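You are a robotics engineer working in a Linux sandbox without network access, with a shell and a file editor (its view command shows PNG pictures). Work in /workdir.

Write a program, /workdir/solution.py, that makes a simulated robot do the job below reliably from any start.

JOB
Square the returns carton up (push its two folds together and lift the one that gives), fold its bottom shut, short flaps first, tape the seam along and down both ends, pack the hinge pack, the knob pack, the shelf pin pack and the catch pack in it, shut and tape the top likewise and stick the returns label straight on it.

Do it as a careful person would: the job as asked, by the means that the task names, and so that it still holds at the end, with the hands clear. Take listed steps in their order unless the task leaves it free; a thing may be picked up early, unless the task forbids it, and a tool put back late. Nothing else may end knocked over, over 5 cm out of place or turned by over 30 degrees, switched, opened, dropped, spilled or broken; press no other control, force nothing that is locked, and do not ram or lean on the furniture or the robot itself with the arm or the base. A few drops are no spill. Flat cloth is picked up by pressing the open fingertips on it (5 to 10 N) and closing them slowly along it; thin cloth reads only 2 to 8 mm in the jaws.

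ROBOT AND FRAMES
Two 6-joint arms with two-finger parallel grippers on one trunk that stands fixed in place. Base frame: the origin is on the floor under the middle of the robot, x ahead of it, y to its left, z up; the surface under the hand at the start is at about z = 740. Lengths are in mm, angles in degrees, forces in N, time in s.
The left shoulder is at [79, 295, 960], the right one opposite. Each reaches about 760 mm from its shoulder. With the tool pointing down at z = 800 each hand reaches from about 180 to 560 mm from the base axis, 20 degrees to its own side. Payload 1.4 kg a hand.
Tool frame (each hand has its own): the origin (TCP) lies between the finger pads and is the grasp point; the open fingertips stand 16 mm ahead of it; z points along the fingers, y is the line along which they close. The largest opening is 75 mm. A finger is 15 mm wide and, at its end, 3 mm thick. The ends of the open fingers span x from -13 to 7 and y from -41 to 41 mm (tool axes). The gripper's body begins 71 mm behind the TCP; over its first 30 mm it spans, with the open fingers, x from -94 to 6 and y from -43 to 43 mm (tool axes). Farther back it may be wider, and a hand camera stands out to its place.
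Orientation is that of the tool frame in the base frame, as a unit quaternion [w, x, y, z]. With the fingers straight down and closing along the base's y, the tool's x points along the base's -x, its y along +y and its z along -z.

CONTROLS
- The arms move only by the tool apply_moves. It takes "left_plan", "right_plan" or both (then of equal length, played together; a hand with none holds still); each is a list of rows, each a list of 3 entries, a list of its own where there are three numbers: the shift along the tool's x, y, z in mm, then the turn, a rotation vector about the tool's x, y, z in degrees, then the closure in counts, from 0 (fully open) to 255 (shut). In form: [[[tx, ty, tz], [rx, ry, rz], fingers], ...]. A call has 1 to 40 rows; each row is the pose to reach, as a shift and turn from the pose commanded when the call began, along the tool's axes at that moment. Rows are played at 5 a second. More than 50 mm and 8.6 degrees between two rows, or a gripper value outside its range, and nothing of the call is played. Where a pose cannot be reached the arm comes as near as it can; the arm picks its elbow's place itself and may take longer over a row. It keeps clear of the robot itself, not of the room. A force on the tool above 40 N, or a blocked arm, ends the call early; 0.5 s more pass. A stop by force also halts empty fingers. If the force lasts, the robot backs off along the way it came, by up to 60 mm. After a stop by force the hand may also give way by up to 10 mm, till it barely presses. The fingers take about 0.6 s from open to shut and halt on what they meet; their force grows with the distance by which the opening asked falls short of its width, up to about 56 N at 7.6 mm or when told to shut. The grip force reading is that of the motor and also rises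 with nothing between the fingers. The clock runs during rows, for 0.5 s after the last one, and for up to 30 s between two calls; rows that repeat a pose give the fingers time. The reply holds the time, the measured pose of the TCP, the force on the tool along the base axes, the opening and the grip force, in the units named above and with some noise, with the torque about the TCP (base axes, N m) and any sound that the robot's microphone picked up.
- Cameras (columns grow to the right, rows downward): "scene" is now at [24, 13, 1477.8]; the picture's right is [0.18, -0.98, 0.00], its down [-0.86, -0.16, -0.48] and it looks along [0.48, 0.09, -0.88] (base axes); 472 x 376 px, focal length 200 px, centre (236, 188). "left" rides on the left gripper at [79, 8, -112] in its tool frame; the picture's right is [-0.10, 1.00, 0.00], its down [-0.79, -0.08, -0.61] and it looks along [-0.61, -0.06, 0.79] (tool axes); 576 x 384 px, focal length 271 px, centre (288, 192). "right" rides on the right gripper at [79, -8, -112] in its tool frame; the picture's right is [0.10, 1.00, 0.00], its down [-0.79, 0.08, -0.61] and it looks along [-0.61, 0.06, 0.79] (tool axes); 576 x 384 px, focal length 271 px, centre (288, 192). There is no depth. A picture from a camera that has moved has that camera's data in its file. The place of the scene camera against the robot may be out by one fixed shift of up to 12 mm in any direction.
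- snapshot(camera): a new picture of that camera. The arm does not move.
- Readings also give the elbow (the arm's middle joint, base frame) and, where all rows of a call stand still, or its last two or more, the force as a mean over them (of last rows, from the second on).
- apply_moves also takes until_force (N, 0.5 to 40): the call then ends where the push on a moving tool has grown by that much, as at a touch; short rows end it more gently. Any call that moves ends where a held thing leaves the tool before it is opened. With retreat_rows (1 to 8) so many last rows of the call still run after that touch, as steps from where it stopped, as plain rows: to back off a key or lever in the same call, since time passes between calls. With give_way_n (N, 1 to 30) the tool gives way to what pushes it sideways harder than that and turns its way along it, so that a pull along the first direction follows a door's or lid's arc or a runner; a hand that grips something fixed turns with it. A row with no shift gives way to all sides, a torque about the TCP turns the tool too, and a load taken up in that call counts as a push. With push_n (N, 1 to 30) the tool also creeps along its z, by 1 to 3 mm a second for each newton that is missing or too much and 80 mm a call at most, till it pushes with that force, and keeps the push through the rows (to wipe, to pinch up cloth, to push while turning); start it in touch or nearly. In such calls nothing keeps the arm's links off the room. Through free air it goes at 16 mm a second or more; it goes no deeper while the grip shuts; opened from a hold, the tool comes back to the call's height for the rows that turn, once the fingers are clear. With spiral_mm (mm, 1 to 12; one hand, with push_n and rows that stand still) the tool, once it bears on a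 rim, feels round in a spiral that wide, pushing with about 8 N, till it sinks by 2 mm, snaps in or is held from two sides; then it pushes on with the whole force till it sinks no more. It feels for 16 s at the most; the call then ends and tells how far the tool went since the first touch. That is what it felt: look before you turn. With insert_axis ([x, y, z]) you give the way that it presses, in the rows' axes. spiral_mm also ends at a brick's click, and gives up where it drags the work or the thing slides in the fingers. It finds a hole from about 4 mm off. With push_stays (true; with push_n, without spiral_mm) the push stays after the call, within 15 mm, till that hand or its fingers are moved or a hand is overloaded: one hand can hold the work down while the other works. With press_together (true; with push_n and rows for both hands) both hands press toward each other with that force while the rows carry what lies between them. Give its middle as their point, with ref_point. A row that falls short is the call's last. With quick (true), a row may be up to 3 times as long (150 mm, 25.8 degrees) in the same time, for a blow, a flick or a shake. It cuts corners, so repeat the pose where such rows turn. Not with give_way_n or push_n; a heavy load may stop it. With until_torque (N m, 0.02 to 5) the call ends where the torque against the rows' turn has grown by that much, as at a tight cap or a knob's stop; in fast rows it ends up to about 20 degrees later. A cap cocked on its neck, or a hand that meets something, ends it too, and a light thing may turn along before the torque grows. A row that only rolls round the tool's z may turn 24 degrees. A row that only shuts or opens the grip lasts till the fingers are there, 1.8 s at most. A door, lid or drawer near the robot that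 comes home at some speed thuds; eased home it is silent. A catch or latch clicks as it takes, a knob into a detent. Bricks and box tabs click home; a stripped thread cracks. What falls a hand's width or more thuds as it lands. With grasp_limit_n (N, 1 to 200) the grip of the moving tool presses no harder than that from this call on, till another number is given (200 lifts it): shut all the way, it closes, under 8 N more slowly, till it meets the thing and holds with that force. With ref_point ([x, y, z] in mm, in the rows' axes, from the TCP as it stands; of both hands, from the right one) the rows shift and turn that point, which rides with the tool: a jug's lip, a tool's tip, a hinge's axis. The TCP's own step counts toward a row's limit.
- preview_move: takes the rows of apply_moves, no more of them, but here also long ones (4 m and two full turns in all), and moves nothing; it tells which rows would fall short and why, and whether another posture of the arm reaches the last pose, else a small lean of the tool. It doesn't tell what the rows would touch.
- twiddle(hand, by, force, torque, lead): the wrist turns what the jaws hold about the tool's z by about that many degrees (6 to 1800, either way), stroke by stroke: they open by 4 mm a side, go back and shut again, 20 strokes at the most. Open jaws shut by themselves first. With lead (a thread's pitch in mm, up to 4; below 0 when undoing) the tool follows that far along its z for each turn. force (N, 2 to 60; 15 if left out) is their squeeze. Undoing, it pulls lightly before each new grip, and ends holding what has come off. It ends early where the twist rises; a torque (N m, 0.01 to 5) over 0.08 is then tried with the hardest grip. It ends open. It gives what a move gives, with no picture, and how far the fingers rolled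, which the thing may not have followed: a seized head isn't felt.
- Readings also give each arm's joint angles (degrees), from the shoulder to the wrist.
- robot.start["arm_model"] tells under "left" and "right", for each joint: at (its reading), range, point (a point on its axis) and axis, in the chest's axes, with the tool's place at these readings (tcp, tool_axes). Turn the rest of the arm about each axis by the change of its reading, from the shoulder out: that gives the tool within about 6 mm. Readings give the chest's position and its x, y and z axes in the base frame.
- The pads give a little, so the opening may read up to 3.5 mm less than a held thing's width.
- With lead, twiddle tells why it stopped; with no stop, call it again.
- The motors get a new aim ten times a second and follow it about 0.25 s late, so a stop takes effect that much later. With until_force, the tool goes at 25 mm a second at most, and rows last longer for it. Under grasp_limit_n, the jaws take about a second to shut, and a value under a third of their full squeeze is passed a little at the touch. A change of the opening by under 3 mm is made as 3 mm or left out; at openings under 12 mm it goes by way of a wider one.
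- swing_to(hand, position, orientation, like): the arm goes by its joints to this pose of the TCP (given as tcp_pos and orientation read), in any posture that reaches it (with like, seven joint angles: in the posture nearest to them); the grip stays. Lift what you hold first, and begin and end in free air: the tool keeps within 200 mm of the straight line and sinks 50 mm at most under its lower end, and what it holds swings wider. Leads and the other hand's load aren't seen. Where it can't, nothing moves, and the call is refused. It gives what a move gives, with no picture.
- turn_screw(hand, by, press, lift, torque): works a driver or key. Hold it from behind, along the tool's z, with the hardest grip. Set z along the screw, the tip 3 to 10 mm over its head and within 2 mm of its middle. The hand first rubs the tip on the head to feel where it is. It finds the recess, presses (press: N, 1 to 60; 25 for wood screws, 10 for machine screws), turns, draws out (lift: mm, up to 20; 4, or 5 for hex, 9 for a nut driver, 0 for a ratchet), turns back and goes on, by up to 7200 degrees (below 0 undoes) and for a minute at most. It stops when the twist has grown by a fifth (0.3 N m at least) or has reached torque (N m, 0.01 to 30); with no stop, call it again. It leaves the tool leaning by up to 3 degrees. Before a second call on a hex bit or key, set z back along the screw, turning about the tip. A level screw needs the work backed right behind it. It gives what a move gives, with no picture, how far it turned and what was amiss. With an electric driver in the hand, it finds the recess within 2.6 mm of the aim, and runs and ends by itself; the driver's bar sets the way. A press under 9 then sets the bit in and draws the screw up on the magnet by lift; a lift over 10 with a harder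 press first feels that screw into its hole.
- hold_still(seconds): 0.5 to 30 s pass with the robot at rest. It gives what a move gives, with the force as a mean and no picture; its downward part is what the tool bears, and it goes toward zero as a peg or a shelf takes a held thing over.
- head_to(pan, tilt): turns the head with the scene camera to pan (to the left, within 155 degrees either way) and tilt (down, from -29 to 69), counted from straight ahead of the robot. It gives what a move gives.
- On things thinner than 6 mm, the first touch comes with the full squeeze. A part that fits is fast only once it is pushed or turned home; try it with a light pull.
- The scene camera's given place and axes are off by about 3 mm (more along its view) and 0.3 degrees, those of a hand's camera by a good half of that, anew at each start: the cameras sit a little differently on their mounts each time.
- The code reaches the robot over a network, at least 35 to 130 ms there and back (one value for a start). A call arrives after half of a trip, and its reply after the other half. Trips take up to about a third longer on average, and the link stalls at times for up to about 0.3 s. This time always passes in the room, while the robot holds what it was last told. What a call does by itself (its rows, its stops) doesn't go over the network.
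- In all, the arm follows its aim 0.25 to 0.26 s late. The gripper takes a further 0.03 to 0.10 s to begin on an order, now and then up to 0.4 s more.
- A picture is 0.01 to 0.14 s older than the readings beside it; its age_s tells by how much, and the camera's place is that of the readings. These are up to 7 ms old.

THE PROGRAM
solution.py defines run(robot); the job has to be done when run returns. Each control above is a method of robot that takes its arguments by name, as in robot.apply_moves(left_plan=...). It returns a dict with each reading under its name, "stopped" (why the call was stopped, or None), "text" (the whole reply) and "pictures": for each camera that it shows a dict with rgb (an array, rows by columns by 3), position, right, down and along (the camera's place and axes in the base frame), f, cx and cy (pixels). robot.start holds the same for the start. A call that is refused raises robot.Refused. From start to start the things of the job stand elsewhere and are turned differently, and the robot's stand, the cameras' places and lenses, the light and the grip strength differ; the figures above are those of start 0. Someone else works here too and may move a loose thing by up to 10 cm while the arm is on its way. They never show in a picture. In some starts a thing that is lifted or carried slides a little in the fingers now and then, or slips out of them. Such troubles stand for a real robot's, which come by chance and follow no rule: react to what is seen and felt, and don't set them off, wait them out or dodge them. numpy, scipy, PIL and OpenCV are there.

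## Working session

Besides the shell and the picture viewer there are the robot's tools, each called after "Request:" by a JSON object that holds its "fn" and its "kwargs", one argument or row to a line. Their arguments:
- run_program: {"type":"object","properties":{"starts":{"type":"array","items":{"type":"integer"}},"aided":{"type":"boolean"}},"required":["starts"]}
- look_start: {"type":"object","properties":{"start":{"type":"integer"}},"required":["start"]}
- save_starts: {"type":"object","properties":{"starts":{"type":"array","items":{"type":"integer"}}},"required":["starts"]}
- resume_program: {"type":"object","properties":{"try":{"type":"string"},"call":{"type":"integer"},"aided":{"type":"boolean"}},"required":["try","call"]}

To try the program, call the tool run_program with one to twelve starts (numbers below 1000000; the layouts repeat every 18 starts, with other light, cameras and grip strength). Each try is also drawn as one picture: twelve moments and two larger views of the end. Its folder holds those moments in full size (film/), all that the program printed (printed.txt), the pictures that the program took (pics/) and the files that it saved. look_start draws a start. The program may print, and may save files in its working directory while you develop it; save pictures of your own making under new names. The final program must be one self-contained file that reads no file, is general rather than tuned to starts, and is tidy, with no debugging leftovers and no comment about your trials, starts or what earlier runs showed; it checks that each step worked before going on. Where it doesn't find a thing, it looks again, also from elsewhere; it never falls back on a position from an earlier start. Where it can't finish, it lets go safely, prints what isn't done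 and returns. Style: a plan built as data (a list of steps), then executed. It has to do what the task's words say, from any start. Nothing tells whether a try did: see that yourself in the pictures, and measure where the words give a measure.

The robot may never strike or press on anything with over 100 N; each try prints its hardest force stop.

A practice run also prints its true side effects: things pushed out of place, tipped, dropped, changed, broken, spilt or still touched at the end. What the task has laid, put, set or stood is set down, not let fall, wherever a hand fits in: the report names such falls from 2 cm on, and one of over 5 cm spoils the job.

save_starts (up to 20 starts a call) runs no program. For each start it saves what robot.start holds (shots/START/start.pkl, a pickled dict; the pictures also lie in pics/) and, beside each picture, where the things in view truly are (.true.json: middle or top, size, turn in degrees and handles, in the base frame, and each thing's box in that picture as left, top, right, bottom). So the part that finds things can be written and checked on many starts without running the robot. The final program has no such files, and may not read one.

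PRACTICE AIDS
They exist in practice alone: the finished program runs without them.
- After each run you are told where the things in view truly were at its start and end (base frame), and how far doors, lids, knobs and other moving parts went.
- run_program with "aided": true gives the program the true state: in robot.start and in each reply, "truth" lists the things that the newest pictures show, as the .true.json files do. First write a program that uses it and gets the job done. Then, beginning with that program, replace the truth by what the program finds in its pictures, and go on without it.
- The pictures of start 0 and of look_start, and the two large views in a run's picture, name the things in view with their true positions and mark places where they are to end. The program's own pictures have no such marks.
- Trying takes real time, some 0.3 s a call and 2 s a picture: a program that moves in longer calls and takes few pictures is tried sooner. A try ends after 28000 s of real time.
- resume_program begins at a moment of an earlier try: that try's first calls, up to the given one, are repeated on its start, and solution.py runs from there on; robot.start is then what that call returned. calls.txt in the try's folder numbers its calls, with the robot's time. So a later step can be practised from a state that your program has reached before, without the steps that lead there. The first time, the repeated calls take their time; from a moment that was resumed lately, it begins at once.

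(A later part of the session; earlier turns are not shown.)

```bash
cd /workdir; ./lg; d=$(ls -d runs/* | tail -1); cat > dev/f.py <<'E'
#!/usr/bin/env python3
# crop montage of the newest run's pictures: f.py kind cols scale [index...]   kind: film | scene | left | right
import sys,glob,cv2,numpy as np
d=sorted(glob.glob('/workdir/runs/*'))[-1]; kind,cols,sc=sys.argv[1],int(sys.argv[2]),float(sys.argv[3])
fs=sorted(glob.glob(d+'/film/*.png' if kind=='film' else d+f'/pics/*_{kind}.png' if kind in('scene','left','right') else d+f'/{kind}*.png'))
if sys.argv[4:]: fs=[fs[int(i)] for i in sys.argv[4:]]
ims=[]
for f in fs:
    im=cv2.imread(f); h,w=im.shape[:2]
    if kind=='film': im=im[int(h*.2):int(h*.75),int(w*.33):int(w*.85)]
    if kind=='scene': im=im[int(h*.2):int(h*.75),int(w*.3):int(w*.9)]
    im=cv2.resize(im,None,fx=sc,fy=sc,interpolation=cv2.INTER_CUBIC if sc>1 else cv2.INTER_AREA)
    cv2.putText(im,f.split('/')[-1][:-4],(3,14),0,0.45,(0,255,255),1); ims.append(im)
H=max(i.shape[0] for i in ims);W=max(i.shape[1] for i in ims)
ims=[cv2.copyMakeBorder(i,0,H-i.shape[0],0,W-i.shape[1],0) for i in ims]
while len(ims)%cols: ims.append(np.zeros_like(ims[0]))
cv2.imwrite('/workdir/v/a.png',np.vstack([np.hstack(ims[i:i+cols]) for i in range(0,len(ims),cols)]))
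E
python3 dev/f.py scene 4 1.2 -8 -7 -6 -5 -4 -3 -2 -1; ls $d/pics | head
```

```text
/workdir/runs/048_start5
16.308970884736755
  plan l fold the flaps: cost 32 room 30 32 49 62 57 61 65 53 clear 37 16 16 16 16 16 16 8
  plan r fold the flaps: cost 32 room 18 20 30 45 52 56 54 57 clear 34 16 16 16 16 15 14 8
   ## 63 0 mid 378 -124 874 yaw -74 z 0 0 100 dz 0 lw 75.0 F -2 1 -0 | 2 -3 -0 
   ## 65 25 mid 369 -125 874 yaw -43 z 0 0 100 dz 0 lw 50.3 F -1 2 -1 | -3 0 -1 
   ## 67 50 mid 366 -125 874 yaw -28 z 0 0 100 dz 0 lw 35.4 F -3 3 -1 | 2 -1 2 
   ## 69 75 mid 364 -125 874 yaw -23 z 0 0 100 dz 0 lw 26.4 F -3 2 -1 | -2 -1 -0 
   ## 71 100 mid 364 -125 874 yaw -21 z 0 0 100 dz 0 lw 23.1 F -2 3 6 | -1 -2 6 
   ## 73 116 mid 366 -125 874 yaw -20 z 0 0 100 dz 0 lw 18.6 F -4 4 6 | -0 -2 2 
   ## 75 132 mid 377 -127 874 yaw -13 z 0 0 100 dz 0 lw 4.4 F -4 4 12 | -2 -2 6 
   ## 78 rel mid 343 -122 878 yaw -164 z 2 -8 100 dz -1 lw 38.0 F -0 0 -1 | 0 0 -1 
== short at call 78, clock 122, real 35
078_scene.json
078_scene.png
079_scene.json
079_scene.png
084_scene.json
084_scene.png
086_scene.json
086_scene.png
088_scene.json
088_scene.png
```

View /workdir/v/a.png

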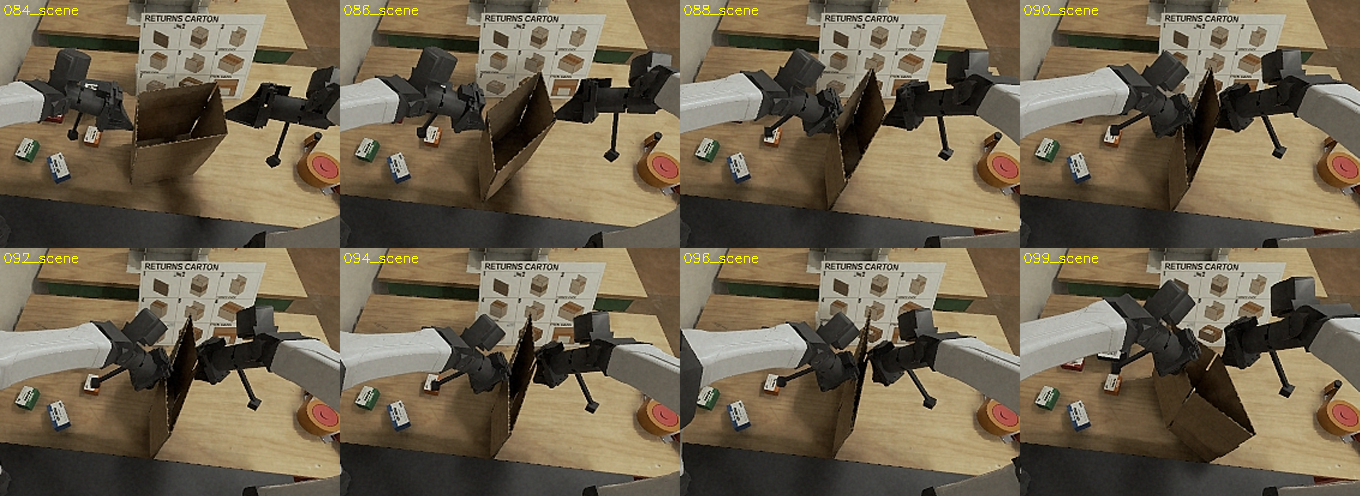

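```bash
cd /workdir; ls; ls runs | tail -5; wc -l src/* dev/*; cat src/a_geo.py src/b_arm.py
```

```text
dev
dr
lg
pics
runs
shots
solution.py
src
start0
v
044_start5
045_start5
046_start5
047_start5
048_start5
      0 src/__pycache__
    170 src/a_geo.py
    104 src/b_arm.py
    137 src/c_rig.py
     75 src/d_things.py
    164 src/e_plan.py
    231 src/h_steps.py
      0 dev/__pycache__
     82 dev/ba.py
     58 dev/ba1.py
     40 dev/ba2.py
     48 dev/base0.py
    304 dev/core.py
     68 dev/dbg.py
    116 dev/dg.py
     17 dev/dry.py
     17 dev/f.py
     29 dev/fitfk.py
     33 dev/fitk.py
     15 dev/gunm.py
     26 dev/lay.py
     81 dev/lib1.py
     14 dev/m.py
     12 dev/orth18.py
     32 dev/outl.py
     19 dev/park.py
     78 dev/shape.py
     23 dev/srch1.py
     20 dev/srch2.py
     33 dev/srch3.py
     16 dev/srch4.py
     15 dev/srch5.py
     73 dev/st.py
      0 dev/state
     10 dev/tips.py
     11 dev/why.py
   2171 total
import copy
import itertools
import math
import re

import cv2
import numpy as np
from scipy import ndimage, optimize
from scipy.spatial.transform import Rotation

X, Y, Z = np.eye(3)
HANDS = ("left", "right")


class Failure(Exception):
    """A step cannot be completed."""


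# ---------------------------------------------------------------- geometry

def vec(*a):
    return np.array(a, float)


def norm(v):
    return np.linalg.norm(v, axis=-1)


def unit(v):
    v = np.asarray(v, float)
    return v / norm(v)[..., None]


def sind(a):
    return np.sin(np.radians(a))


def cosd(a):
    return np.cos(np.radians(a))


def atan2d(y, x):
    return np.degrees(np.arctan2(y, x))


def wrap(a, period=360.0):
    return (a + period / 2) % period - period / 2


def heading(v):
    return atan2d(v[..., 1], v[..., 0])


def line(a, b, count):
    return np.linspace(np.array(a, float), np.array(b, float), count)


def grid(*ranges):
    """All combinations of the values, as one array for each range."""
    return np.array(list(itertools.product(*ranges)), float).T


def rot(axis, deg):
    x, y, z = unit(axis)
    k = np.array([[0, -z, y], [z, 0, -x], [-y, x, 0]])
    a = np.radians(np.asarray(deg, float))[..., None, None]
    return np.eye(3) + np.sin(a) * k + (1 - np.cos(a)) * (k @ k)


def spin(R, v):
    return (R @ np.asarray(v, float)[..., None])[..., 0]


def rotvec(R):
    return np.degrees(Rotation.from_matrix(R).as_rotvec())


def from_rotvec(v):
    return Rotation.from_rotvec(np.radians(v)).as_matrix()


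def axes(z, y):
    """The frame with this z axis whose y axis is nearest to y."""
    z = unit(z)
    x = unit(np.cross(y, z))
    return np.stack(np.broadcast_arrays(x, np.cross(z, x), z), axis=-1)


class Pose:
    """A rigid placement, or an array of them."""

    def __init__(self, p=(0, 0, 0), R=np.eye(3)):
        self.p, self.R = np.array(p, float), np.array(R, float)

    def __matmul__(self, other):
        if isinstance(other, Pose):
            return Pose(self @ other.p, self.R @ other.R)
        if self.R.ndim == 2:
            return np.asarray(other, float) @ self.R.T + self.p
        return spin(self.R, other) + self.p

    def __add__(self, shift):
        return Pose(self.p + shift, self.R)

    def __sub__(self, shift):
        return Pose(self.p - shift, self.R)

    def __getitem__(self, index):
        shape = np.broadcast_shapes(self.p.shape[:-1], self.R.shape[:-2])
        return Pose(np.broadcast_to(self.p, shape + (3,))[index], np.broadcast_to(self.R, shape + (3, 3))[index])

    @property
    def yaw(self):
        return heading(self.R[..., 0])

    def inv(self):
        back = np.swapaxes(self.R, -1, -2)
        return Pose(-spin(back, self.p), back)

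    def turned(self, axis, deg, about):
        R = rot(axis, deg)
        return Pose(about + spin(R, self.p - about), R @ self.R)

    def toward(self, other, part, point=(0, 0, 0)):
        """Part of the way to the other pose; the given point of the frame goes straight."""
        R = self.R @ from_rotvec(rotvec(self.R.T @ other.R) * part)
        return placed(point, (self @ point) * (1 - part) + (other @ point) * part, R)

    def distance(self, other):
        return norm(self.p - other.p), norm(rotvec(self.R.T @ other.R))


def placed(point, where, R):
    """The pose with orientation R that has its own point at where."""
    return Pose(np.asarray(where, float) - spin(R, point), R)


def level(x, y, z, yaw):
    return Pose(np.stack(np.broadcast_arrays(x, y, z), axis=-1), rot(Z, yaw))


def carried(pose, balls):
    """Balls (x, y, z, radius) that are given in the frame of the pose, or of each of many."""
    points = balls[:, :3] @ np.swapaxes(pose.R, -1, -2) + pose.p[..., None, :]
    return np.concatenate([points, np.broadcast_to(balls[:, 3:], points.shape[:-1] + (1,))], axis=-1)


def apart(a, b):
    """The gap between two sets of balls; a may be an array of sets."""
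    square = (a[..., :3] ** 2).sum(-1)[..., None] + (b[:, :3] ** 2).sum(-1) - 2 * a[..., :3] @ b[:, :3].T
    return (np.sqrt(np.maximum(square, 0)) - a[..., 3:] - b[:, 3]).min(axis=(-1, -2))


class Block:
    """An oriented box."""

    def __init__(self, pose, size):
        self.pose, self.half = pose, np.array(size, float) / 2

    def gaps(self, balls):
        d = np.abs(self.pose.inv() @ balls[..., :3]) - self.half
        return norm(np.maximum(d, 0)) + np.minimum(d.max(axis=-1), 0) - balls[..., 3]

    def balls(self, spacing=25.0):
        """Points that fill the box, in the frame that its pose is given in."""
        points = grid(*[np.linspace(-h, h, 1 + math.ceil(2 * h / spacing)) for h in self.half]).T
        return np.column_stack([self.pose @ points, np.zeros(len(points))])


DOWN = axes(-Z, Y)
from a_geo import *


# ---------------------------------------------------------------- the arms

TIP = vec(-1, 0, 16)
NOSE = vec(7, 0, 16)


def finger_outline():
    """Points on the edges of one finger, whose pad lies in the plane y = 0."""
    levels = [(16, -8, 7, 3), (0, -25, 8, 7), (-20, -45, 9, 14), (-35, -66, 10, 22), (-48, -95, 10, 30),
              (-66, -95, 10, 30)]
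    points = []
    for a, b in zip(levels, levels[1:]):
        for z, back, front, thick in line(a, b, 3)[:2]:
            for x in np.linspace(back, front, 2 + int((front - back) / 30)):
                points += [(x, 0, z, 0), (x, thick, z, 0)]
    return np.array(points)


FINGER = finger_outline()
GRIPPER = np.array([(x, y, -78, 8) for x in np.linspace(-86, -2, 5) for y in np.linspace(-37, 37, 4)]
                   + [(-44, 0, z, 30) for z in (-105, -125, -145, -166)] + [(-82, 0, -98, 14)]
                   + [(x, 0, -123, 5) for x in (0, 15, 30, 45, 60)], float)


class Arm:
    """Closed-form kinematics of one arm. Joint angles are in degrees; arrays of postures are allowed."""
    LOW = vec(-148, -88, 2, -88, 2, -118)
    HIGH = vec(173, 118, 175, 88, 178, 118)
    HUB, UPPER, FORE, CRANK, WRIST = 19.9, 264.1, 252.3, 13.82, 74.0
    TOOL = vec(43.95, 0, 166.3)
    STIFFNESS = vec(200, 350, 280, 20, 15, 12) * 1000 * math.pi / 180

    def __init__(self, hand):
        self.side = 1 if hand == "right" else -1
        self.base = vec(60, -300 * self.side, 959.6)

    def joints(self, q):
        """Shoulder, elbow, wrist pitch joint and wrist centre."""
        out = rot(Z, self.side * q[..., 0])[..., 0]
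        pitch = np.cumsum(q[..., 1:4], axis=-1) - (0, self.CRANK, 0)
        points = [self.base + out * self.HUB]
        for k, length in enumerate((self.UPPER, self.FORE, self.WRIST)):
            points.append(points[-1] + length * (out * sind(pitch[..., k, None]) + Z * cosd(pitch[..., k, None])))
        return points

    def forward(self, q):
        s = self.side
        R = (rot(Z, s * q[..., 0]) @ rot(Y, q[..., 1:4].sum(-1) - 180) @ rot(X, s * (90 - q[..., 4]))
             @ DOWN @ rot(Z, s * q[..., 5]))
        return Pose(self.joints(q)[3] + R @ self.TOOL, R)

    def inverse(self, pose):
        """Joint angles for the pose, and the degrees left to the nearest joint stop."""
        s = self.side
        w = pose.p - pose.R @ self.TOOL - self.base
        swing = heading(w)
        R = rot(Z, -swing) @ pose.R
        yaw = np.degrees(np.arcsin(np.clip(R[..., 1, 2], -1, 1)))
        pitch = atan2d(R[..., 0, 2], R[..., 2, 2]) % 360
        r = norm(w[..., :2]) - self.HUB - self.WRIST * sind(pitch)
        z = w[..., 2] - self.WRIST * cosd(pitch)
        c = (r * r + z * z - self.UPPER ** 2 - self.FORE ** 2) / (2 * self.UPPER * self.FORE)
        bend = np.degrees(np.arccos(np.clip(c, -1, 1)))
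        upper = atan2d(r, z) - atan2d(self.FORE * sind(bend), self.UPPER + self.FORE * cosd(bend))
        elbow = bend + self.CRANK
        q = np.stack([s * swing, upper, elbow, pitch - upper - elbow, 90 - s * yaw,
                      s * atan2d(R[..., 1, 0], R[..., 1, 1])], axis=-1)
        return q, self.room(q) - 200 * np.maximum(0, c - 1)

    def room(self, q):
        return np.minimum(np.minimum(q - self.LOW, self.HIGH - q).min(axis=-1), q[..., 2] - self.CRANK - 15)

    def jacobian(self, q, point):
        """Shift of the point (rows 0 to 2) and turn (rows 3 to 5) for a radian of each joint."""
        s = self.side
        shoulder, elbow, wrist, centre = self.joints(q)
        swing = rot(Z, s * q[0])
        pitch = swing @ Y
        yaw = -s * swing @ rot(Y, q[1] + q[2] + q[3] - 180) @ X
        turns = np.array([s * Z, pitch, pitch, pitch, yaw, s * self.forward(q).R[:, 2]])
        pivots = np.array([self.base, shoulder, elbow, wrist, centre, centre])
        return np.vstack([np.cross(turns, point - pivots).T, turns.T])

    def lead(self, q, point, force):
        """The joint angles by which the aim must lead for the point to exert this force."""
        return self.jacobian(q, point)[:3].T @ force / self.STIFFNESS

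    def tool_outline(self, gap):
        finger = FINGER + (0, gap / 2, 0, 0)
        return np.vstack([finger, finger * (1, -1, 1, 1), GRIPPER, [(82, -8 * self.side, -120, 17)]])

    def outline(self, q, tool):
        """Balls that cover the arm's links, after those that ride with the tool."""
        shoulder, elbow, wrist, centre = self.joints(q)
        back = np.cross(rot(Z, self.side * q[..., 0])[..., 1], centre - wrist) / -self.WRIST
        points = np.concatenate([line(shoulder, elbow, 6)[2:], line(elbow, wrist, 8)[1:],
                                 line(wrist + 30 * back, centre + 65 * back, 3), [centre + 35 * back]])
        points = np.moveaxis(points, 0, -2)
        radii = np.broadcast_to(np.r_[[45] * 4, np.linspace(44, 35, 7), [38] * 3, 32], points.shape[:-1])
        links = np.concatenate([points, radii[..., None]], axis=-1)
        return np.concatenate([carried(self.forward(q), tool), links], axis=-2)wc: src/__pycache__: Is a directory
wc: dev/__pycache__: Is a directory
wc: dev/state: Is a directory
```

```bash
cd /workdir; cat src/c_rig.py src/d_things.py
```

```text
from b_arm import *


# ---------------------------------------------------------------- moving the hands

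class Way:
    """A waypoint: tool pose, finger gap, and a force to exert at a point of the tool."""

    def __init__(self, pose=None, gap=None, push=(0, 0, 0), at=(0, 0, 0)):
        self.pose, self.gap = pose, gap
        self.push, self.at = np.array(push, float), np.array(at, float)


class Hand:
    """One arm's readings and command, its joint offsets, and what it holds."""

    def __init__(self, name, reading):
        self.name = name
        self.arm = Arm(name)
        self.offset = np.zeros(6)
        self.held = np.zeros((0, 4))
        self.weight, self.weight_at = 0.0, np.zeros(3)
        self.update(reading)
        self.sent = self.arm.forward(self.q)
        self.aim = Way(self.pose(), 0.0 if self.squeeze > 3 else self.gap)

    def update(self, reading):
        self.q = np.delete(np.array(reading[self.name + "_joint angles"], float), 2)
        self.gap = reading[self.name + "_finger_gap"]
        self.squeeze = reading[self.name + "_finger_force"]
        self.force = np.array(reading[self.name + "_contact_force"], float)

    def pose(self):
        return self.arm.forward(self.q + self.offset)

    def tool(self, gap=None, touching=False):
        """Balls round the tool and its load. For work by touch, the fingertips may come closer."""
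        balls = self.arm.tool_outline(self.gap if gap is None else gap)
        if touching:
            balls[:, 3] -= np.maximum(0, 16 - 0.3 * (TIP[2] - balls[:, 2]))
        return np.vstack([balls, self.held])

    def outline(self, pose=None, gap=None):
        q = self.q + self.offset if pose is None else self.arm.inverse(pose)[0]
        return self.arm.outline(q, self.tool(gap))

    def command(self, way):
        """The pose that the motors have to aim at for the waypoint, with the push and the load's sag."""
        q = self.arm.inverse(way.pose)[0]
        lead = self.arm.lead(q, way.pose @ way.at, way.push)
        lead += self.arm.lead(q, way.pose @ self.weight_at, Z * self.weight)
        return self.arm.forward(np.clip(q - self.offset + lead, Arm.LOW + 0.5, Arm.HIGH - 0.5))


class Rig:
    """Moves the hands through true poses, allowing for joint offsets and soft joints."""

    def __init__(self, robot):
        self.robot = robot
        self.reading = robot.start
        self.left, self.right = self.hands = [Hand(name, robot.start) for name in HANDS]

    def take(self, reading):
        self.reading = reading
        for hand in self.hands:
            hand.update(reading)
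        return reading

    def other(self, hand):
        return self.right if hand is self.left else self.left

    def go(self, hand, *ways, **options):
        return self.move({hand: ways}, **options)

    def move(self, paths, step=30.0, turn=7.0, rest=0, **options):
        """Plays one list of waypoints for each hand given, all equally long. False if it was stopped."""
        last = {hand: hand.aim for hand in paths}
        rows = {hand: [] for hand in paths}
        for stage in zip(*paths.values()):
            goal, count = {}, 1
            for hand, way in zip(paths, stage):
                a, way = last[hand], way if isinstance(way, Way) else Way(way)
                at = way.at if way.at.any() or not a.push.any() else a.at
                goal[hand] = b = Way(a.pose if way.pose is None else way.pose,
                                     a.gap if way.gap is None else way.gap, way.push, at)
                shift, angle = a.pose.distance(b.pose)
                shift = max(shift, norm(a.pose @ at - b.pose @ at)) + 2.5 * norm(b.push - a.push)
                count = max(count, math.ceil(shift / step - 1e-6), math.ceil(angle / turn - 1e-6))
            for hand in paths:
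                a, b = last[hand], goal[hand]
                rows[hand] += [Way(a.pose.toward(b.pose, part, b.at), b.gap, a.push + (b.push - a.push) * part, b.at)
                               for part in np.arange(1, count + 1) / count]
            last = goal
        return self.play({hand: ways + ways[-1:] * rest for hand, ways in rows.items()}, options)

    def play(self, rows, options):
        queue, before = [], {hand: hand.sent for hand in rows}
        for ways in zip(*rows.values()):
            poses = {hand: hand.command(way) for hand, way in zip(rows, ways)}
            sizes = [before[hand].distance(poses[hand]) for hand in rows]
            count = max(1, max(math.ceil(max(shift / 48, angle / 8.3)) for shift, angle in sizes))
            queue += [{hand: (before[hand].toward(poses[hand], k / count), way) for hand, way in zip(rows, ways)}
                      for k in range(1, count + 1)]
            before = poses
        while queue:
            count = 1
            while count < min(40, len(queue)) and all(
                    hand.sent.distance(queue[count][hand][0])[1] < 160 for hand in rows):
                count += 1
            part, queue = queue[:count], queue[count:]
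            plans = {}
            for hand in rows:
                steps = [(hand.sent.inv() @ row[hand][0], row[hand][1].gap) for row in part]
                plans[hand.name + "_plan"] = [[pose.p.tolist(), rotvec(pose.R).tolist(), 255 * (1 - gap / 75)]
                                              for pose, gap in steps]
            self.take(self.robot.apply_moves(**plans, **options))
            if self.reading["stopped"] or "out of reach" in self.reading["text"]:
                self.halted(part)
                return False
            for hand in rows:
                hand.sent, hand.aim = part[-1][hand]
        return True

    def halted(self, rows):
        """After a stop the command is the measured pose, or lies on the path as far as the tool got."""
        text = self.reading["stopped"] or self.reading["text"]
        found = re.search(r"row (\d+)", text)
        rows = rows[:int(found.group(1))] if found else rows
        for hand in rows[0]:
            now = hand.arm.forward(hand.q)
            path = [(hand.sent, hand.aim)] + [row[hand] for row in rows]
            tries = [(a[0].toward(b[0], part), a[1], b[1], part)
                     for a, b in list(zip(path, path[1:]))[-6:] for part in np.linspace(0, 1, 11)]
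            sent, a, b, part = min(tries, key=lambda t: np.dot(t[0].distance(now), (1, 2)))
            hand.sent, hand.aim = sent, Way(a.pose.toward(b.pose, part), b.gap, b.push, b.at)
            if "now the measured" in text:
                hand.sent, hand.aim = now, Way(hand.pose(), b.gap)
from c_rig import *


# ---------------------------------------------------------------- the things of the job

TABLE = 740.0
FIXTURES = [Block(Pose((600, 0, TABLE - 50)), (1000, 2400, 100)),
            Block(Pose((30, 0, 885)), (250, 810, 30)),
            Block(Pose((15, 5, 1200)), (100, 100, 640))]


class Thing:
    """A rigid thing: its pose, and boxes (middle, size) in its own frame."""

    def __init__(self, pose, boxes):
        self.pose, self.boxes = pose, boxes

    def blocks(self, pose=None):
        return [Block((pose or self.pose) @ Pose(middle), size) for middle, size in self.boxes]

    def balls(self, pose):
        return np.vstack([block.balls() for block in self.blocks(pose)])


class Gun(Thing):
    """x runs from the handle to the roller, and z is up while the gun lies on its side plate."""
    ROLLER, ROLLER_RADIUS = vec(141, -50.5, 0), 12.0
    HEIGHT, WEIGHT, BALANCE = 29.0, 5.0, vec(10, -5, 0)

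    def __init__(self, pose):
        super().__init__(pose, [((-90, -18.5, 0), (129, 22, 34)), ((36, 9, 0), (109, 72, 58)),
                                ((36, 9, 0), (72, 109, 58)), ((108, -22, 0), (36, 50, 58)),
                                ((141, -45, 0), (24, 35, 58))])


class Carton:
    """x runs along the seam, z toward the upper end; the origin is midway between the walls.

    lean is the angle by which it is out of square, with the wall at +y shifted toward +x."""
    LENGTH, WIDTH, HEIGHT, FLAP = 228.0, 168.0, 106.0, 81.0
    SHORT, LONG = 0, 1
    SPAN = (150, 216)

    def __init__(self, pose, lean=0.0):
        self.pose, self.lean = pose, lean
        self.flat = False
        self.angles = {key: 0.0 for key in itertools.product((1, -1), (self.SHORT, self.LONG), (1, -1))}

    def at(self, pose):
        twin = copy.deepcopy(self)
        twin.pose = pose
        return twin

    def wall(self, kind, side):
        """A wall's frame: the origin is in its middle, x is the carton's z, z its outward normal."""
        slanted = rot(Z, -self.lean)
        out = side * (slanted @ X, Y)[kind]
        middle = side * (110 * X, slanted @ Y * 80)[kind] + 2 * out
        return self.pose @ Pose(middle, np.column_stack([Z, np.cross(out, Z), out]))

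    def flap(self, end, kind, side, angle=None):
        """A flap's frame: the origin is mid-hinge, x runs out along it, z is its outward normal."""
        angle = self.angles[end, kind, side] if angle is None else angle
        return self.wall(kind, side) @ Pose(X * end * (49, 53)[kind], rot(Z, 90 - 90 * end) @ rot(Y, angle))

    def fold(self, kind, angle, end=1):
        self.angles.update({(end, kind, side): angle for side in (1, -1)})

    def blocks(self, *without):
        if self.flat:
            return [Block(self.pose, (382, 268, 12))]
        walls = [Block(self.wall(kind, side), ((98, 164, 4), (106, 224, 4))[kind])
                 for kind in (self.SHORT, self.LONG) for side in (1, -1)]
        return walls + [Block(self.flap(*key) @ Pose(X * self.FLAP / 2), (self.FLAP, self.SPAN[key[1]], 4))
                        for key in self.angles if key not in without]
```

```bash
cd /workdir; cat src/e_plan.py src/h_steps.py
```

```text
from d_things import *


# ---------------------------------------------------------------- planning

FAR = 40.0


def clearance(balls, blocks, others=None):
    """The least gap, up to FAR, between each set of balls and the blocks or other balls."""
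    flat = balls.reshape(-1, 4)
    gaps = np.full(len(flat), FAR)
    low, high = flat[:, :3] - flat[:, 3:] - FAR, flat[:, :3] + flat[:, 3:] + FAR

    def near(a, b):
        return np.flatnonzero(((high > a) & (low < b)).all(axis=1))

    for block in blocks:
        reach = np.abs(block.pose.R) @ block.half
        some = near(block.pose.p - reach, block.pose.p + reach)
        gaps[some] = np.minimum(gaps[some], block.gaps(flat[some]))
    for part in np.array_split(others, 4) if others is not None else ():
        some = near((part[:, :3] - part[:, 3:]).min(axis=0), (part[:, :3] + part[:, 3:]).max(axis=0))
        gaps[some] = np.minimum(gaps[some], apart(flat[some, None], part))
    return gaps.reshape(balls.shape[:-1]).min(axis=-1)


def strain(room, gap):
    """The cost of a posture that is short of joint room or of clearance."""
    return np.maximum(0, 18 - room) ** 2 / 8 + np.maximum(0, 16 - gap) ** 2 / 4 + 1e3 * ((room < 3) | (gap < 2))


class Stage:
    """Tool poses that would all do at one moment, with a cost for each and what is in the way then.

    The hand must also have room when it is moved by each of the shifts."""

    def __init__(self, poses, cost, blocks, gap=0.0, others=None, shifts=()):
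        self.poses, self.cost, self.blocks, self.gap, self.others = poses[:], cost, blocks, gap, others
        self.shifts = [np.zeros(3), *shifts]


def choose(hand, stages, keep=250, smooth=1.0):
    """The best pose of each stage, such that the arm moves little between them, and the worst cost."""
    layers = []
    for stage in stages:
        q, room = map(np.array, zip(*[hand.arm.inverse(stage.poses + shift) for shift in stage.shifts]))
        cost = stage.cost + strain(room.min(axis=0), FAR)
        best = np.argsort(cost)[:keep * 3]
        balls = hand.arm.outline(q[:, best], hand.tool(stage.gap, touching=True))
        cost = cost[best] + strain(90, clearance(balls, stage.blocks, stage.others).min(axis=0))
        order = np.argsort(cost)[:keep]
        layers.append((best[order], q[0, best[order]], cost[order]))
    total, back = layers[0][2], []
    for (_, before, _), (_, q, cost) in zip(layers, layers[1:]):
        sums = total + smooth * ((q[:, None] - before) ** 2).sum(-1) / 100
        back.append(sums.argmin(axis=1))
        total = cost + sums.min(axis=1)
    picks = [total.argmin()]
    for links in reversed(back):
        picks.insert(0, links[picks[0]])
    return ([stage.poses[layer[0][k]] for stage, layer, k in zip(stages, layers, picks)],
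            max(layer[2][k] for layer, k in zip(layers, picks)))


def choose_all(hand, stages, keep=150):
    """The one index that suits all the stages best, as for a grip that is kept, and its cost."""
    postures = [[hand.arm.inverse(stage.poses + shift) for shift in stage.shifts] for stage in stages]
    rooms = [np.min([room for _, room in shifted], axis=0) for shifted in postures]
    cost = sum(stage.cost for stage in stages) + strain(np.min(rooms, axis=0), FAR)
    best = np.argsort(cost)[:keep]
    gaps = [clearance(hand.arm.outline(q[best], hand.tool(stage.gap, touching=True)), stage.blocks, stage.others)
            for stage, shifted in zip(stages, postures) for q, _ in shifted]
    cost = cost[best] + strain(90, np.min(gaps, axis=0))
    return best[cost.argmin()], cost.min()


def route(hand, goal, tool, blocks, others):
    """Postures that lead from the hand's aim to the goal posture, clear of everything; None if none is found."""
    arm = hand.arm
    start = arm.inverse(hand.aim.pose)[0]
    ends = arm.outline(np.array([start, goal]), tool)
    slack = clearance(ends, blocks, others)
    if slack[1] < 1 or arm.room(goal) < 1:
        return None

    def length(a, b):
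        return np.abs((a - b) * (1.5, 1.5, 1.2, 1, 1, 0.8)).max(axis=-1) + 0.1 * norm(a - b)

    def free(q, wanted):
        balls = arm.outline(q, tool)
        moved = norm(balls[:, None, :, :3] - ends[..., :3])[..., :len(tool)].mean(axis=-1)
        need = np.minimum(wanted, (slack - 1 + 0.15 * moved).min(axis=1))
        return clearance(balls, blocks, others) >= need

    def joined(a, b, wanted):
        return free(line(a, b, 3 + int(length(a, b) / 4))[1:-1], wanted).all()

    rng = np.random.default_rng(0)
    for wanted, count in ((25, 150), (25, 500), (12, 500), (4, 500)):
        if joined(start, goal, wanted):
            return [goal]
        vias = start + (goal - start) * rng.uniform(0, 1, (count, 1))
        vias += (rng.normal(size=(count, 6)) * (20, 20, 25, 30, 25, 25) - (0, 18, 5, 0, 0, 0)) * rng.uniform(
            0.2, 1.3, (count, 1))
        vias = vias[arm.room(vias) > 8]
        vias = vias[free(vias, wanted + 10)]
        outward, inward = [], []
        for via in vias[np.argsort(length(start, vias) + length(vias, goal))][:count // 6]:
            first, second = joined(start, via, wanted), joined(via, goal, wanted)
            if first and second:
                return [via, goal]
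            outward += [via] * bool(first)
            inward += [via] * bool(second)
        pairs = sorted(itertools.product(outward, inward),
                       key=lambda p: length(start, p[0]) + length(*p) + length(p[1], goal))
        for a, b in pairs[:40]:
            if joined(a, b, wanted):
                return [a, b, goal]
    return None


class Bench(Rig):
    """The robot with what it knows of the things before it."""

    def __init__(self, robot):
        super().__init__(robot)
        self.things = {}

    def blocks(self, *without):
        return FIXTURES + [block for name, thing in self.things.items() if name not in without
                           for block in thing.blocks()]

    def plan(self, hand, stages, what, **options):
        poses, cost = choose(hand, stages, **options)
        if cost >= 1e3:
            raise Failure(f"the {hand.name} hand has no room to {what}")
        return poses

    def plan_grip(self, stages, what, hands=None):
        """The hand and its poses that suit all the stages best."""
        (index, cost), hand = min(((choose_all(hand, stages), hand) for hand in hands or self.hands),
                                  key=lambda option: option[0][1])
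        if cost >= 1e3:
            raise Failure(f"no hand has room to {what}")
        return hand, [stage.poses[index] for stage in stages]

    def travel(self, hand, pose, gap=None, rest=2, without=()):
        """Takes the hand to the pose through free air."""
        gap = hand.aim.gap if gap is None else gap
        tool = hand.tool(max(gap, hand.gap))
        postures = route(hand, hand.arm.inverse(pose)[0], tool, self.blocks(*without), self.other(hand).outline())
        if postures is None:
            raise Failure(f"no free way for the {hand.name} hand")
        ways, before = [], hand.arm.inverse(hand.aim.pose)[0]
        for q in postures:
            poses = hand.arm.forward(line(before, q, 60))
            steps = [poses[k].distance(poses[k + 1]) for k in range(59)]
            count = math.ceil(max(np.max(steps, axis=0) * 59 / (40, 8)) + 0.01)
            ways += [Way(hand.arm.forward(posture), gap) for posture in line(before, q, count + 1)[1:]]
            ways += ways[-1:] * (rest if q is postures[-1] else 1)
            before = q
        if not self.play({hand: ways}, {}):
            raise Failure(f"the {hand.name} hand was stopped on its way")
from e_plan import *


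# ---------------------------------------------------------------- the steps of the job

def leaning(toward, deg, side):
    """The tool points down, its tip leaning toward a direction; the fingers close along side."""
    return axes(-Z * cosd(deg) + unit(toward) * sind(deg), side)


def attitudes():
    """Tool orientations all over the lower hemisphere and a little beyond."""
    ways = [(lean, swing, roll) for lean in range(0, 101, 10)
            for swing in np.linspace(0, 360, max(1, round(30 * sind(lean))), endpoint=False)
            for roll in range(0, 360, 15)]
    lean, swing, roll = np.array(ways).T
    return rot(Z, swing) @ rot(Y, -lean) @ rot(Z, roll - swing) @ DOWN


ATTITUDES = attitudes()
TIP_CORNERS = np.array([(x, y, 16.0) for x in (-8, 7) for y in (-3, 3)])


def touching(spot, normal, R):
    """Tool poses that put the shut fingertips on a spot of a face."""
    depth = -(((TIP_CORNERS - TIP) @ np.swapaxes(R, -1, -2)) @ normal).min(axis=-1)
    return placed(TIP, spot + depth[..., None] * normal, R)


def slant(R, normal):
    """The angle between the fingers and the way into a face."""
    return np.degrees(np.arccos(np.clip(-R[..., 2] @ normal, -1, 1)))


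class Job(Bench):
    CARRY_GRIP = Pose((-68, -18.5, -2), rot(Y, -25) @ DOWN)
    WORK_GRIP = Pose((-52, -18.5, -2), rot(Y, -5) @ rot(Z, 180) @ DOWN)

    @property
    def carton(self):
        return self.things["carton"]

    # ------------------------------------------------------------ the tape gun

    def take_gun(self, grip):
        hand, gun = self.right, self.things["gun"]
        pose = gun.pose @ grip
        self.travel(hand, pose + Z * 70, 60)
        self.go(hand, pose + Z * 35, pose, step=12, rest=3)
        self.go(hand, Way(gap=0), rest=3)
        self.grip, self.gun = grip, self.things.pop("gun")
        hand.held = gun.balls(grip.inv())
        hand.weight, hand.weight_at = Gun.WEIGHT, grip.inv() @ Gun.BALANCE
        self.go(hand, pose + Z * 20, pose + Z * 70, step=10, rest=1)

    def lay_gun(self, place):
        hand, pose = self.right, place @ self.grip
        self.travel(hand, pose + Z * 60)
        self.go(hand, pose + Z * 10, step=15, rest=1)
        hand.held, hand.weight = np.zeros((0, 4)), 0.0
        self.go(hand, pose + Z * 5, pose, step=3, rest=2)
        self.go(hand, Way(gap=50), rest=3)
        self.go(hand, pose + Z * 70, step=20)
        self.gun.pose, self.things["gun"] = place, self.gun

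    # ------------------------------------------------------------ squaring

    def square(self, shift=12):
        left, right, flat = self.left, self.right, self.carton.pose
        u = flat.R[:, 0]
        near, far = flat.p - u * 190 + Z * (743.5 - flat.p[2]), flat.p + u * 190 + Z * (743.5 - flat.p[2])
        back, edge = vec(-1, -3, 16), vec(-1, 7.5, 16)

        def stop(off, up=0, force=0):
            return Way(placed(back, near - u * off + Z * (up - 3), leaning(u, 35, -u)), 0, u * force, back)

        def lift(angle, off=0, up=0, force=0, down=0):
            spot = far + u * (off + 160 * (cosd(angle) - 1)) + Z * (up + 160 * sind(angle))
            way = -u * cosd(0.42 * angle) - Z * sind(0.42 * angle)
            R = leaning(-u, np.interp(angle, (20, 88), (35, 15)), -u)
            return Way(placed(edge, spot, R), 9, way * force - Z * down, edge)

        self.travel(left, stop(12, 60).pose, 0, rest=0)
        self.travel(right, lift(2, 10, 60).pose, 9, rest=0)
        self.move({left: [stop(12, 25)], right: [lift(2, 10, 25)]}, rest=2)
        self.move({left: [stop(12), stop(-4), stop(0, 0, 9)],
                   right: [lift(2, 10, -4), lift(2, -4, -4), lift(2, 0, -4, 9)]}, step=4, rest=2)
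        for angle, force in ((8, 14), (8, 22), (14, 18), (25, 13), (40, 9), (55, 6), (70, 5), (86, 4)):
            self.move({left: [stop(0, 0, 0.9 * force)], right: [lift(angle, 0, 0, force)]}, step=6, rest=1)
            self.watch(angle)
        self.move({left: [stop(-shift, 0, 3)] * 3,
                   right: [lift(86, shift, 0, 4), lift(95, shift, -1, 3, 1), lift(105, shift, -2, 2, 4)]}, step=10, rest=1)
        self.go(left, stop(25 - shift, 5), stop(60 - shift, 160), stop(120 - shift, 200))
        self.watch(105)
        self.go(right, *[lift(angle, shift, -2, 0, 5) for angle in np.linspace(105, 131, 5)], step=8, rest=5)
        self.watch(131)
        self.go(right, *[lift(angle, shift, -1) for angle in np.linspace(131, 100, 6)], lift(90, shift, 4),
                lift(80, shift, 8), lift(70, shift, 15), lift(70, shift + 15, 60), step=10, rest=1)
        self.carton.flat = False
        self.carton.pose, self.carton.lean = Pose(near + u * (shift + 125) + Z * 79, flat.R @ rot(X, 90)), 11

    # ------------------------------------------------------------ turning the carton

    def stand_up(self, goal):
        """Takes the lying carton by the flap on top of its near end and stands it at the goal, that end up."""
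        carton, key = self.carton, (1, Carton.LONG, 1)
        hinge = carton.pose.inv() @ carton.flap(*key).p
        start, yaw = carton.pose @ hinge, carton.pose.yaw
        foot = hinge * (1, -1, 0) - Z * 134

        def tilted(angle, turn=goal.yaw):
            return rot(Z, turn) @ rot(X, 90 - angle)

        def rolled(angle):
            return placed(foot, goal @ foot, tilted(angle)) @ hinge

        high = TABLE + 256
        over = vec(*rolled(70)[:2], high)
        path = [(start + Z * 8, 2, yaw), (start + Z * 50, 17, yaw), (vec(*start[:2], high), 48, yaw),
                (over, 70, goal.yaw), (rolled(70) - Z * 2, 70, goal.yaw), (rolled(80) - Z * 2, 80, goal.yaw),
                (rolled(90), 90, goal.yaw)]
        first, last, along, slew, side = grid((5, 15, 25), (75, 85, 95), range(-60, 61, 20), range(-60, 61, 10), (1, -1))
        grips = placed(TIP, (Carton.FLAP - 24) * X + along[:, None] * Y, rot(Z, slew) @ axes(-X, side[:, None] * Z))
        stages = []
        for (point, angle, turn), part in zip(path, (0, 0.3, 0.65, 1, 1, 1, 1)):
            twin = carton.at(placed(hinge, point, tilted(angle, turn)))
            poses = twin.flap(*key, angle - first - (last - first) * part) @ grips
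            stages.append(Stage(poses, 0, self.blocks("carton") + twin.blocks(key)))
        stages[0].cost = first ** 2 / 60 + (last - 92) ** 2 / 40 + along ** 2 / 600 + slew ** 2 / 600
        for stage, shift in ((stages[0], carton.pose.R[:, 2] * 45 - Z * 12), (stages[-1], Z * 45)):
            stage.gap, stage.shifts = 40, [np.zeros(3), shift]
        hand, poses = self.plan_grip(stages, "stand the carton up")
        self.travel(hand, poses[0] + stages[0].shifts[1], 44)
        self.go(hand, poses[0] - Z * 12, step=12, rest=2)
        self.go(hand, Way(poses[0], 20), Way(gap=0), step=4, rest=4)
        self.watch("pinched")
        hand.weight = 1.9
        for pose in poses[1:]:
            self.go(hand, pose, step=12, turn=4, rest=2)
            self.watch("up")
        hand.weight = 0.0
        self.go(hand, Way(gap=40), rest=4)
        self.go(hand, poses[-1] + Z * 45, step=15)
        carton.pose = goal

    def tip_over(self, grip, goal, squeeze=7.0, bias=0.0):
        """Gives the carton a quarter turn away from the robot, between two fingertips on its end walls.

        grip: how far the fingertips are beyond and above its middle; goal: its level frame afterwards."""
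        carton = self.carton
        start, yaw = carton.pose, carton.pose.yaw
        upright = rot(Z, -yaw) @ start.R
        axis = upright.T @ vec(0, *grip)
        corners = np.vstack([block.balls(1000)[:, :3] for block in Carton.blocks(carton)])
        corners = start.inv() @ corners - axis
        end = goal @ (rot(X, -90) @ upright @ axis)
        frames = []
        for angle, part, air in ((0, 0, 0), (15, 0, 0), (35, 0, 0), (55, 0.1, 0), (70, 0.4, 4), (80, 0.7, 8),
                                 (90, 1, 18), (90, 1, 0)):
            R = rot(Z, yaw + wrap(goal.yaw - yaw) * part) @ rot(X, -angle) @ upright
            where = (start @ axis) * (1 - part) + end * part
            where[2] = TABLE + air - (corners @ R.T)[:, 2].min()
            frames.append((angle, placed(axis, where, R)))
        roll, nose, side = grid(range(-70, 181, 10), (2, 8, 14, 20), (-8, -4, 0, 4, 8))
        ways = {}
        for hand, sign in ((self.left, -1), (self.right, 1)):
            stages, spots = [], []
            for angle, frame in frames:
                carton.pose = frame
                inward = -sign * frame.R[:, 0]
                R = (rot(Z, frame.yaw) @ rot(X, -roll) @ axes(-sign * X, sign * Z)
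                     @ rot(Y, -nose) @ rot(X, side))
                spots.append((frame @ (axis + X * sign * 114 + upright.T @ Z * sign * bias), inward))
                cost = (nose - 10) ** 2 / 30 + side ** 2 / 15 + (roll - 10 - 0.8 * angle) ** 2 / 800
                stages.append(Stage(touching(spots[-1][0], -inward, R), cost, self.blocks(),
                                    shifts=[-25 * inward] * (frame is frames[0][1] or frame is frames[-1][1])))
            poses = self.plan(hand, stages, "turn the carton")
            ways[hand] = [Way(pose, 0, inward * squeeze, TIP) for pose, (_, inward) in zip(poses, spots)]
        carton.pose = start

        def loose(index, off):
            return {hand: [Way(path[index].pose - unit(path[index].push) * off, 0, at=TIP)]
                    for hand, path in ways.items()}

        for hand, path in loose(0, 25).items():
            self.travel(hand, path[0].pose, 0, rest=0)
        self.move(loose(0, 12), rest=3)
        self.move({hand: loose(0, 0)[hand] + path[:1] for hand, path in ways.items()}, step=5, rest=2)
        self.watch("squeezed")
        for k in range(1, 7):
            self.move({hand: path[k:k + 1] for hand, path in ways.items()}, step=10, turn=4, rest=1)
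            self.watch(f"turn{k}")
        self.move({hand: path[7:] for hand, path in ways.items()}, step=5, rest=2)
        self.move({hand: loose(-1, 0)[hand] + loose(-1, 25)[hand] for hand in ways}, step=8)
        carton.pose = frames[-1][1]

    # ------------------------------------------------------------ folding flaps

    def flap_path(self, hand, kind, side, angles, offset=0.0, reach=58.0, gap=0.0, keep_out=()):
        """Waypoints for the fingertips on a flap of the upper end as it is folded through the angles."""
        stages, normals = [], []
        for angle in angles:
            twin = self.carton.at(self.carton.pose)
            twin.fold(kind, max(angle, 0))
            flap = twin.flap(1, kind, side, angle)
            normal = flap.R[:, 2]
            R = ATTITUDES[slant(ATTITUDES, normal) < 75]
            poses = touching(flap @ vec(reach, offset * side, 2), normal, R)
            stages.append(Stage(poses, slant(R, normal) ** 2 / 300,
                                self.blocks("carton") + twin.blocks() + list(keep_out), gap))
            normals.append(normal)
        poses = self.plan(hand, stages, "fold the flaps")
        return [Way(pose, gap, -normal * np.interp(angle, (0, 30), (0, 290 / reach)), TIP)
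                for pose, normal, angle in zip(poses, normals, angles)]

    def fold_short(self):
        carton, angles = self.carton, (-20, 0, 25, 50, 75, 100, 116, 132)
        paths = {hand: self.flap_path(hand, Carton.SHORT, side, angles,
                                      keep_out=[Block(carton.pose @ Pose((-side * 195, 0, 300)), (400, 900, 400))])
                 for hand, side in ((self.left, -1), (self.right, 1))}
        for hand, path in paths.items():
            self.travel(hand, path[0].pose, 0, rest=0)
        for k in range(1, len(angles)):
            self.move({hand: path[k:k + 1] for hand, path in paths.items()}, step=10, rest=2)
            self.watch(angles[k])
        self.move({hand: [Way(way.pose, at=TIP) for way in path[-2:3:-1]] for hand, path in paths.items()}, step=10)
        self.move({hand: [path[4].pose + Z * 40] for hand, path in paths.items()}, step=15)
        carton.fold(Carton.SHORT, 90)

    def watch(self, tag):
        pass
```

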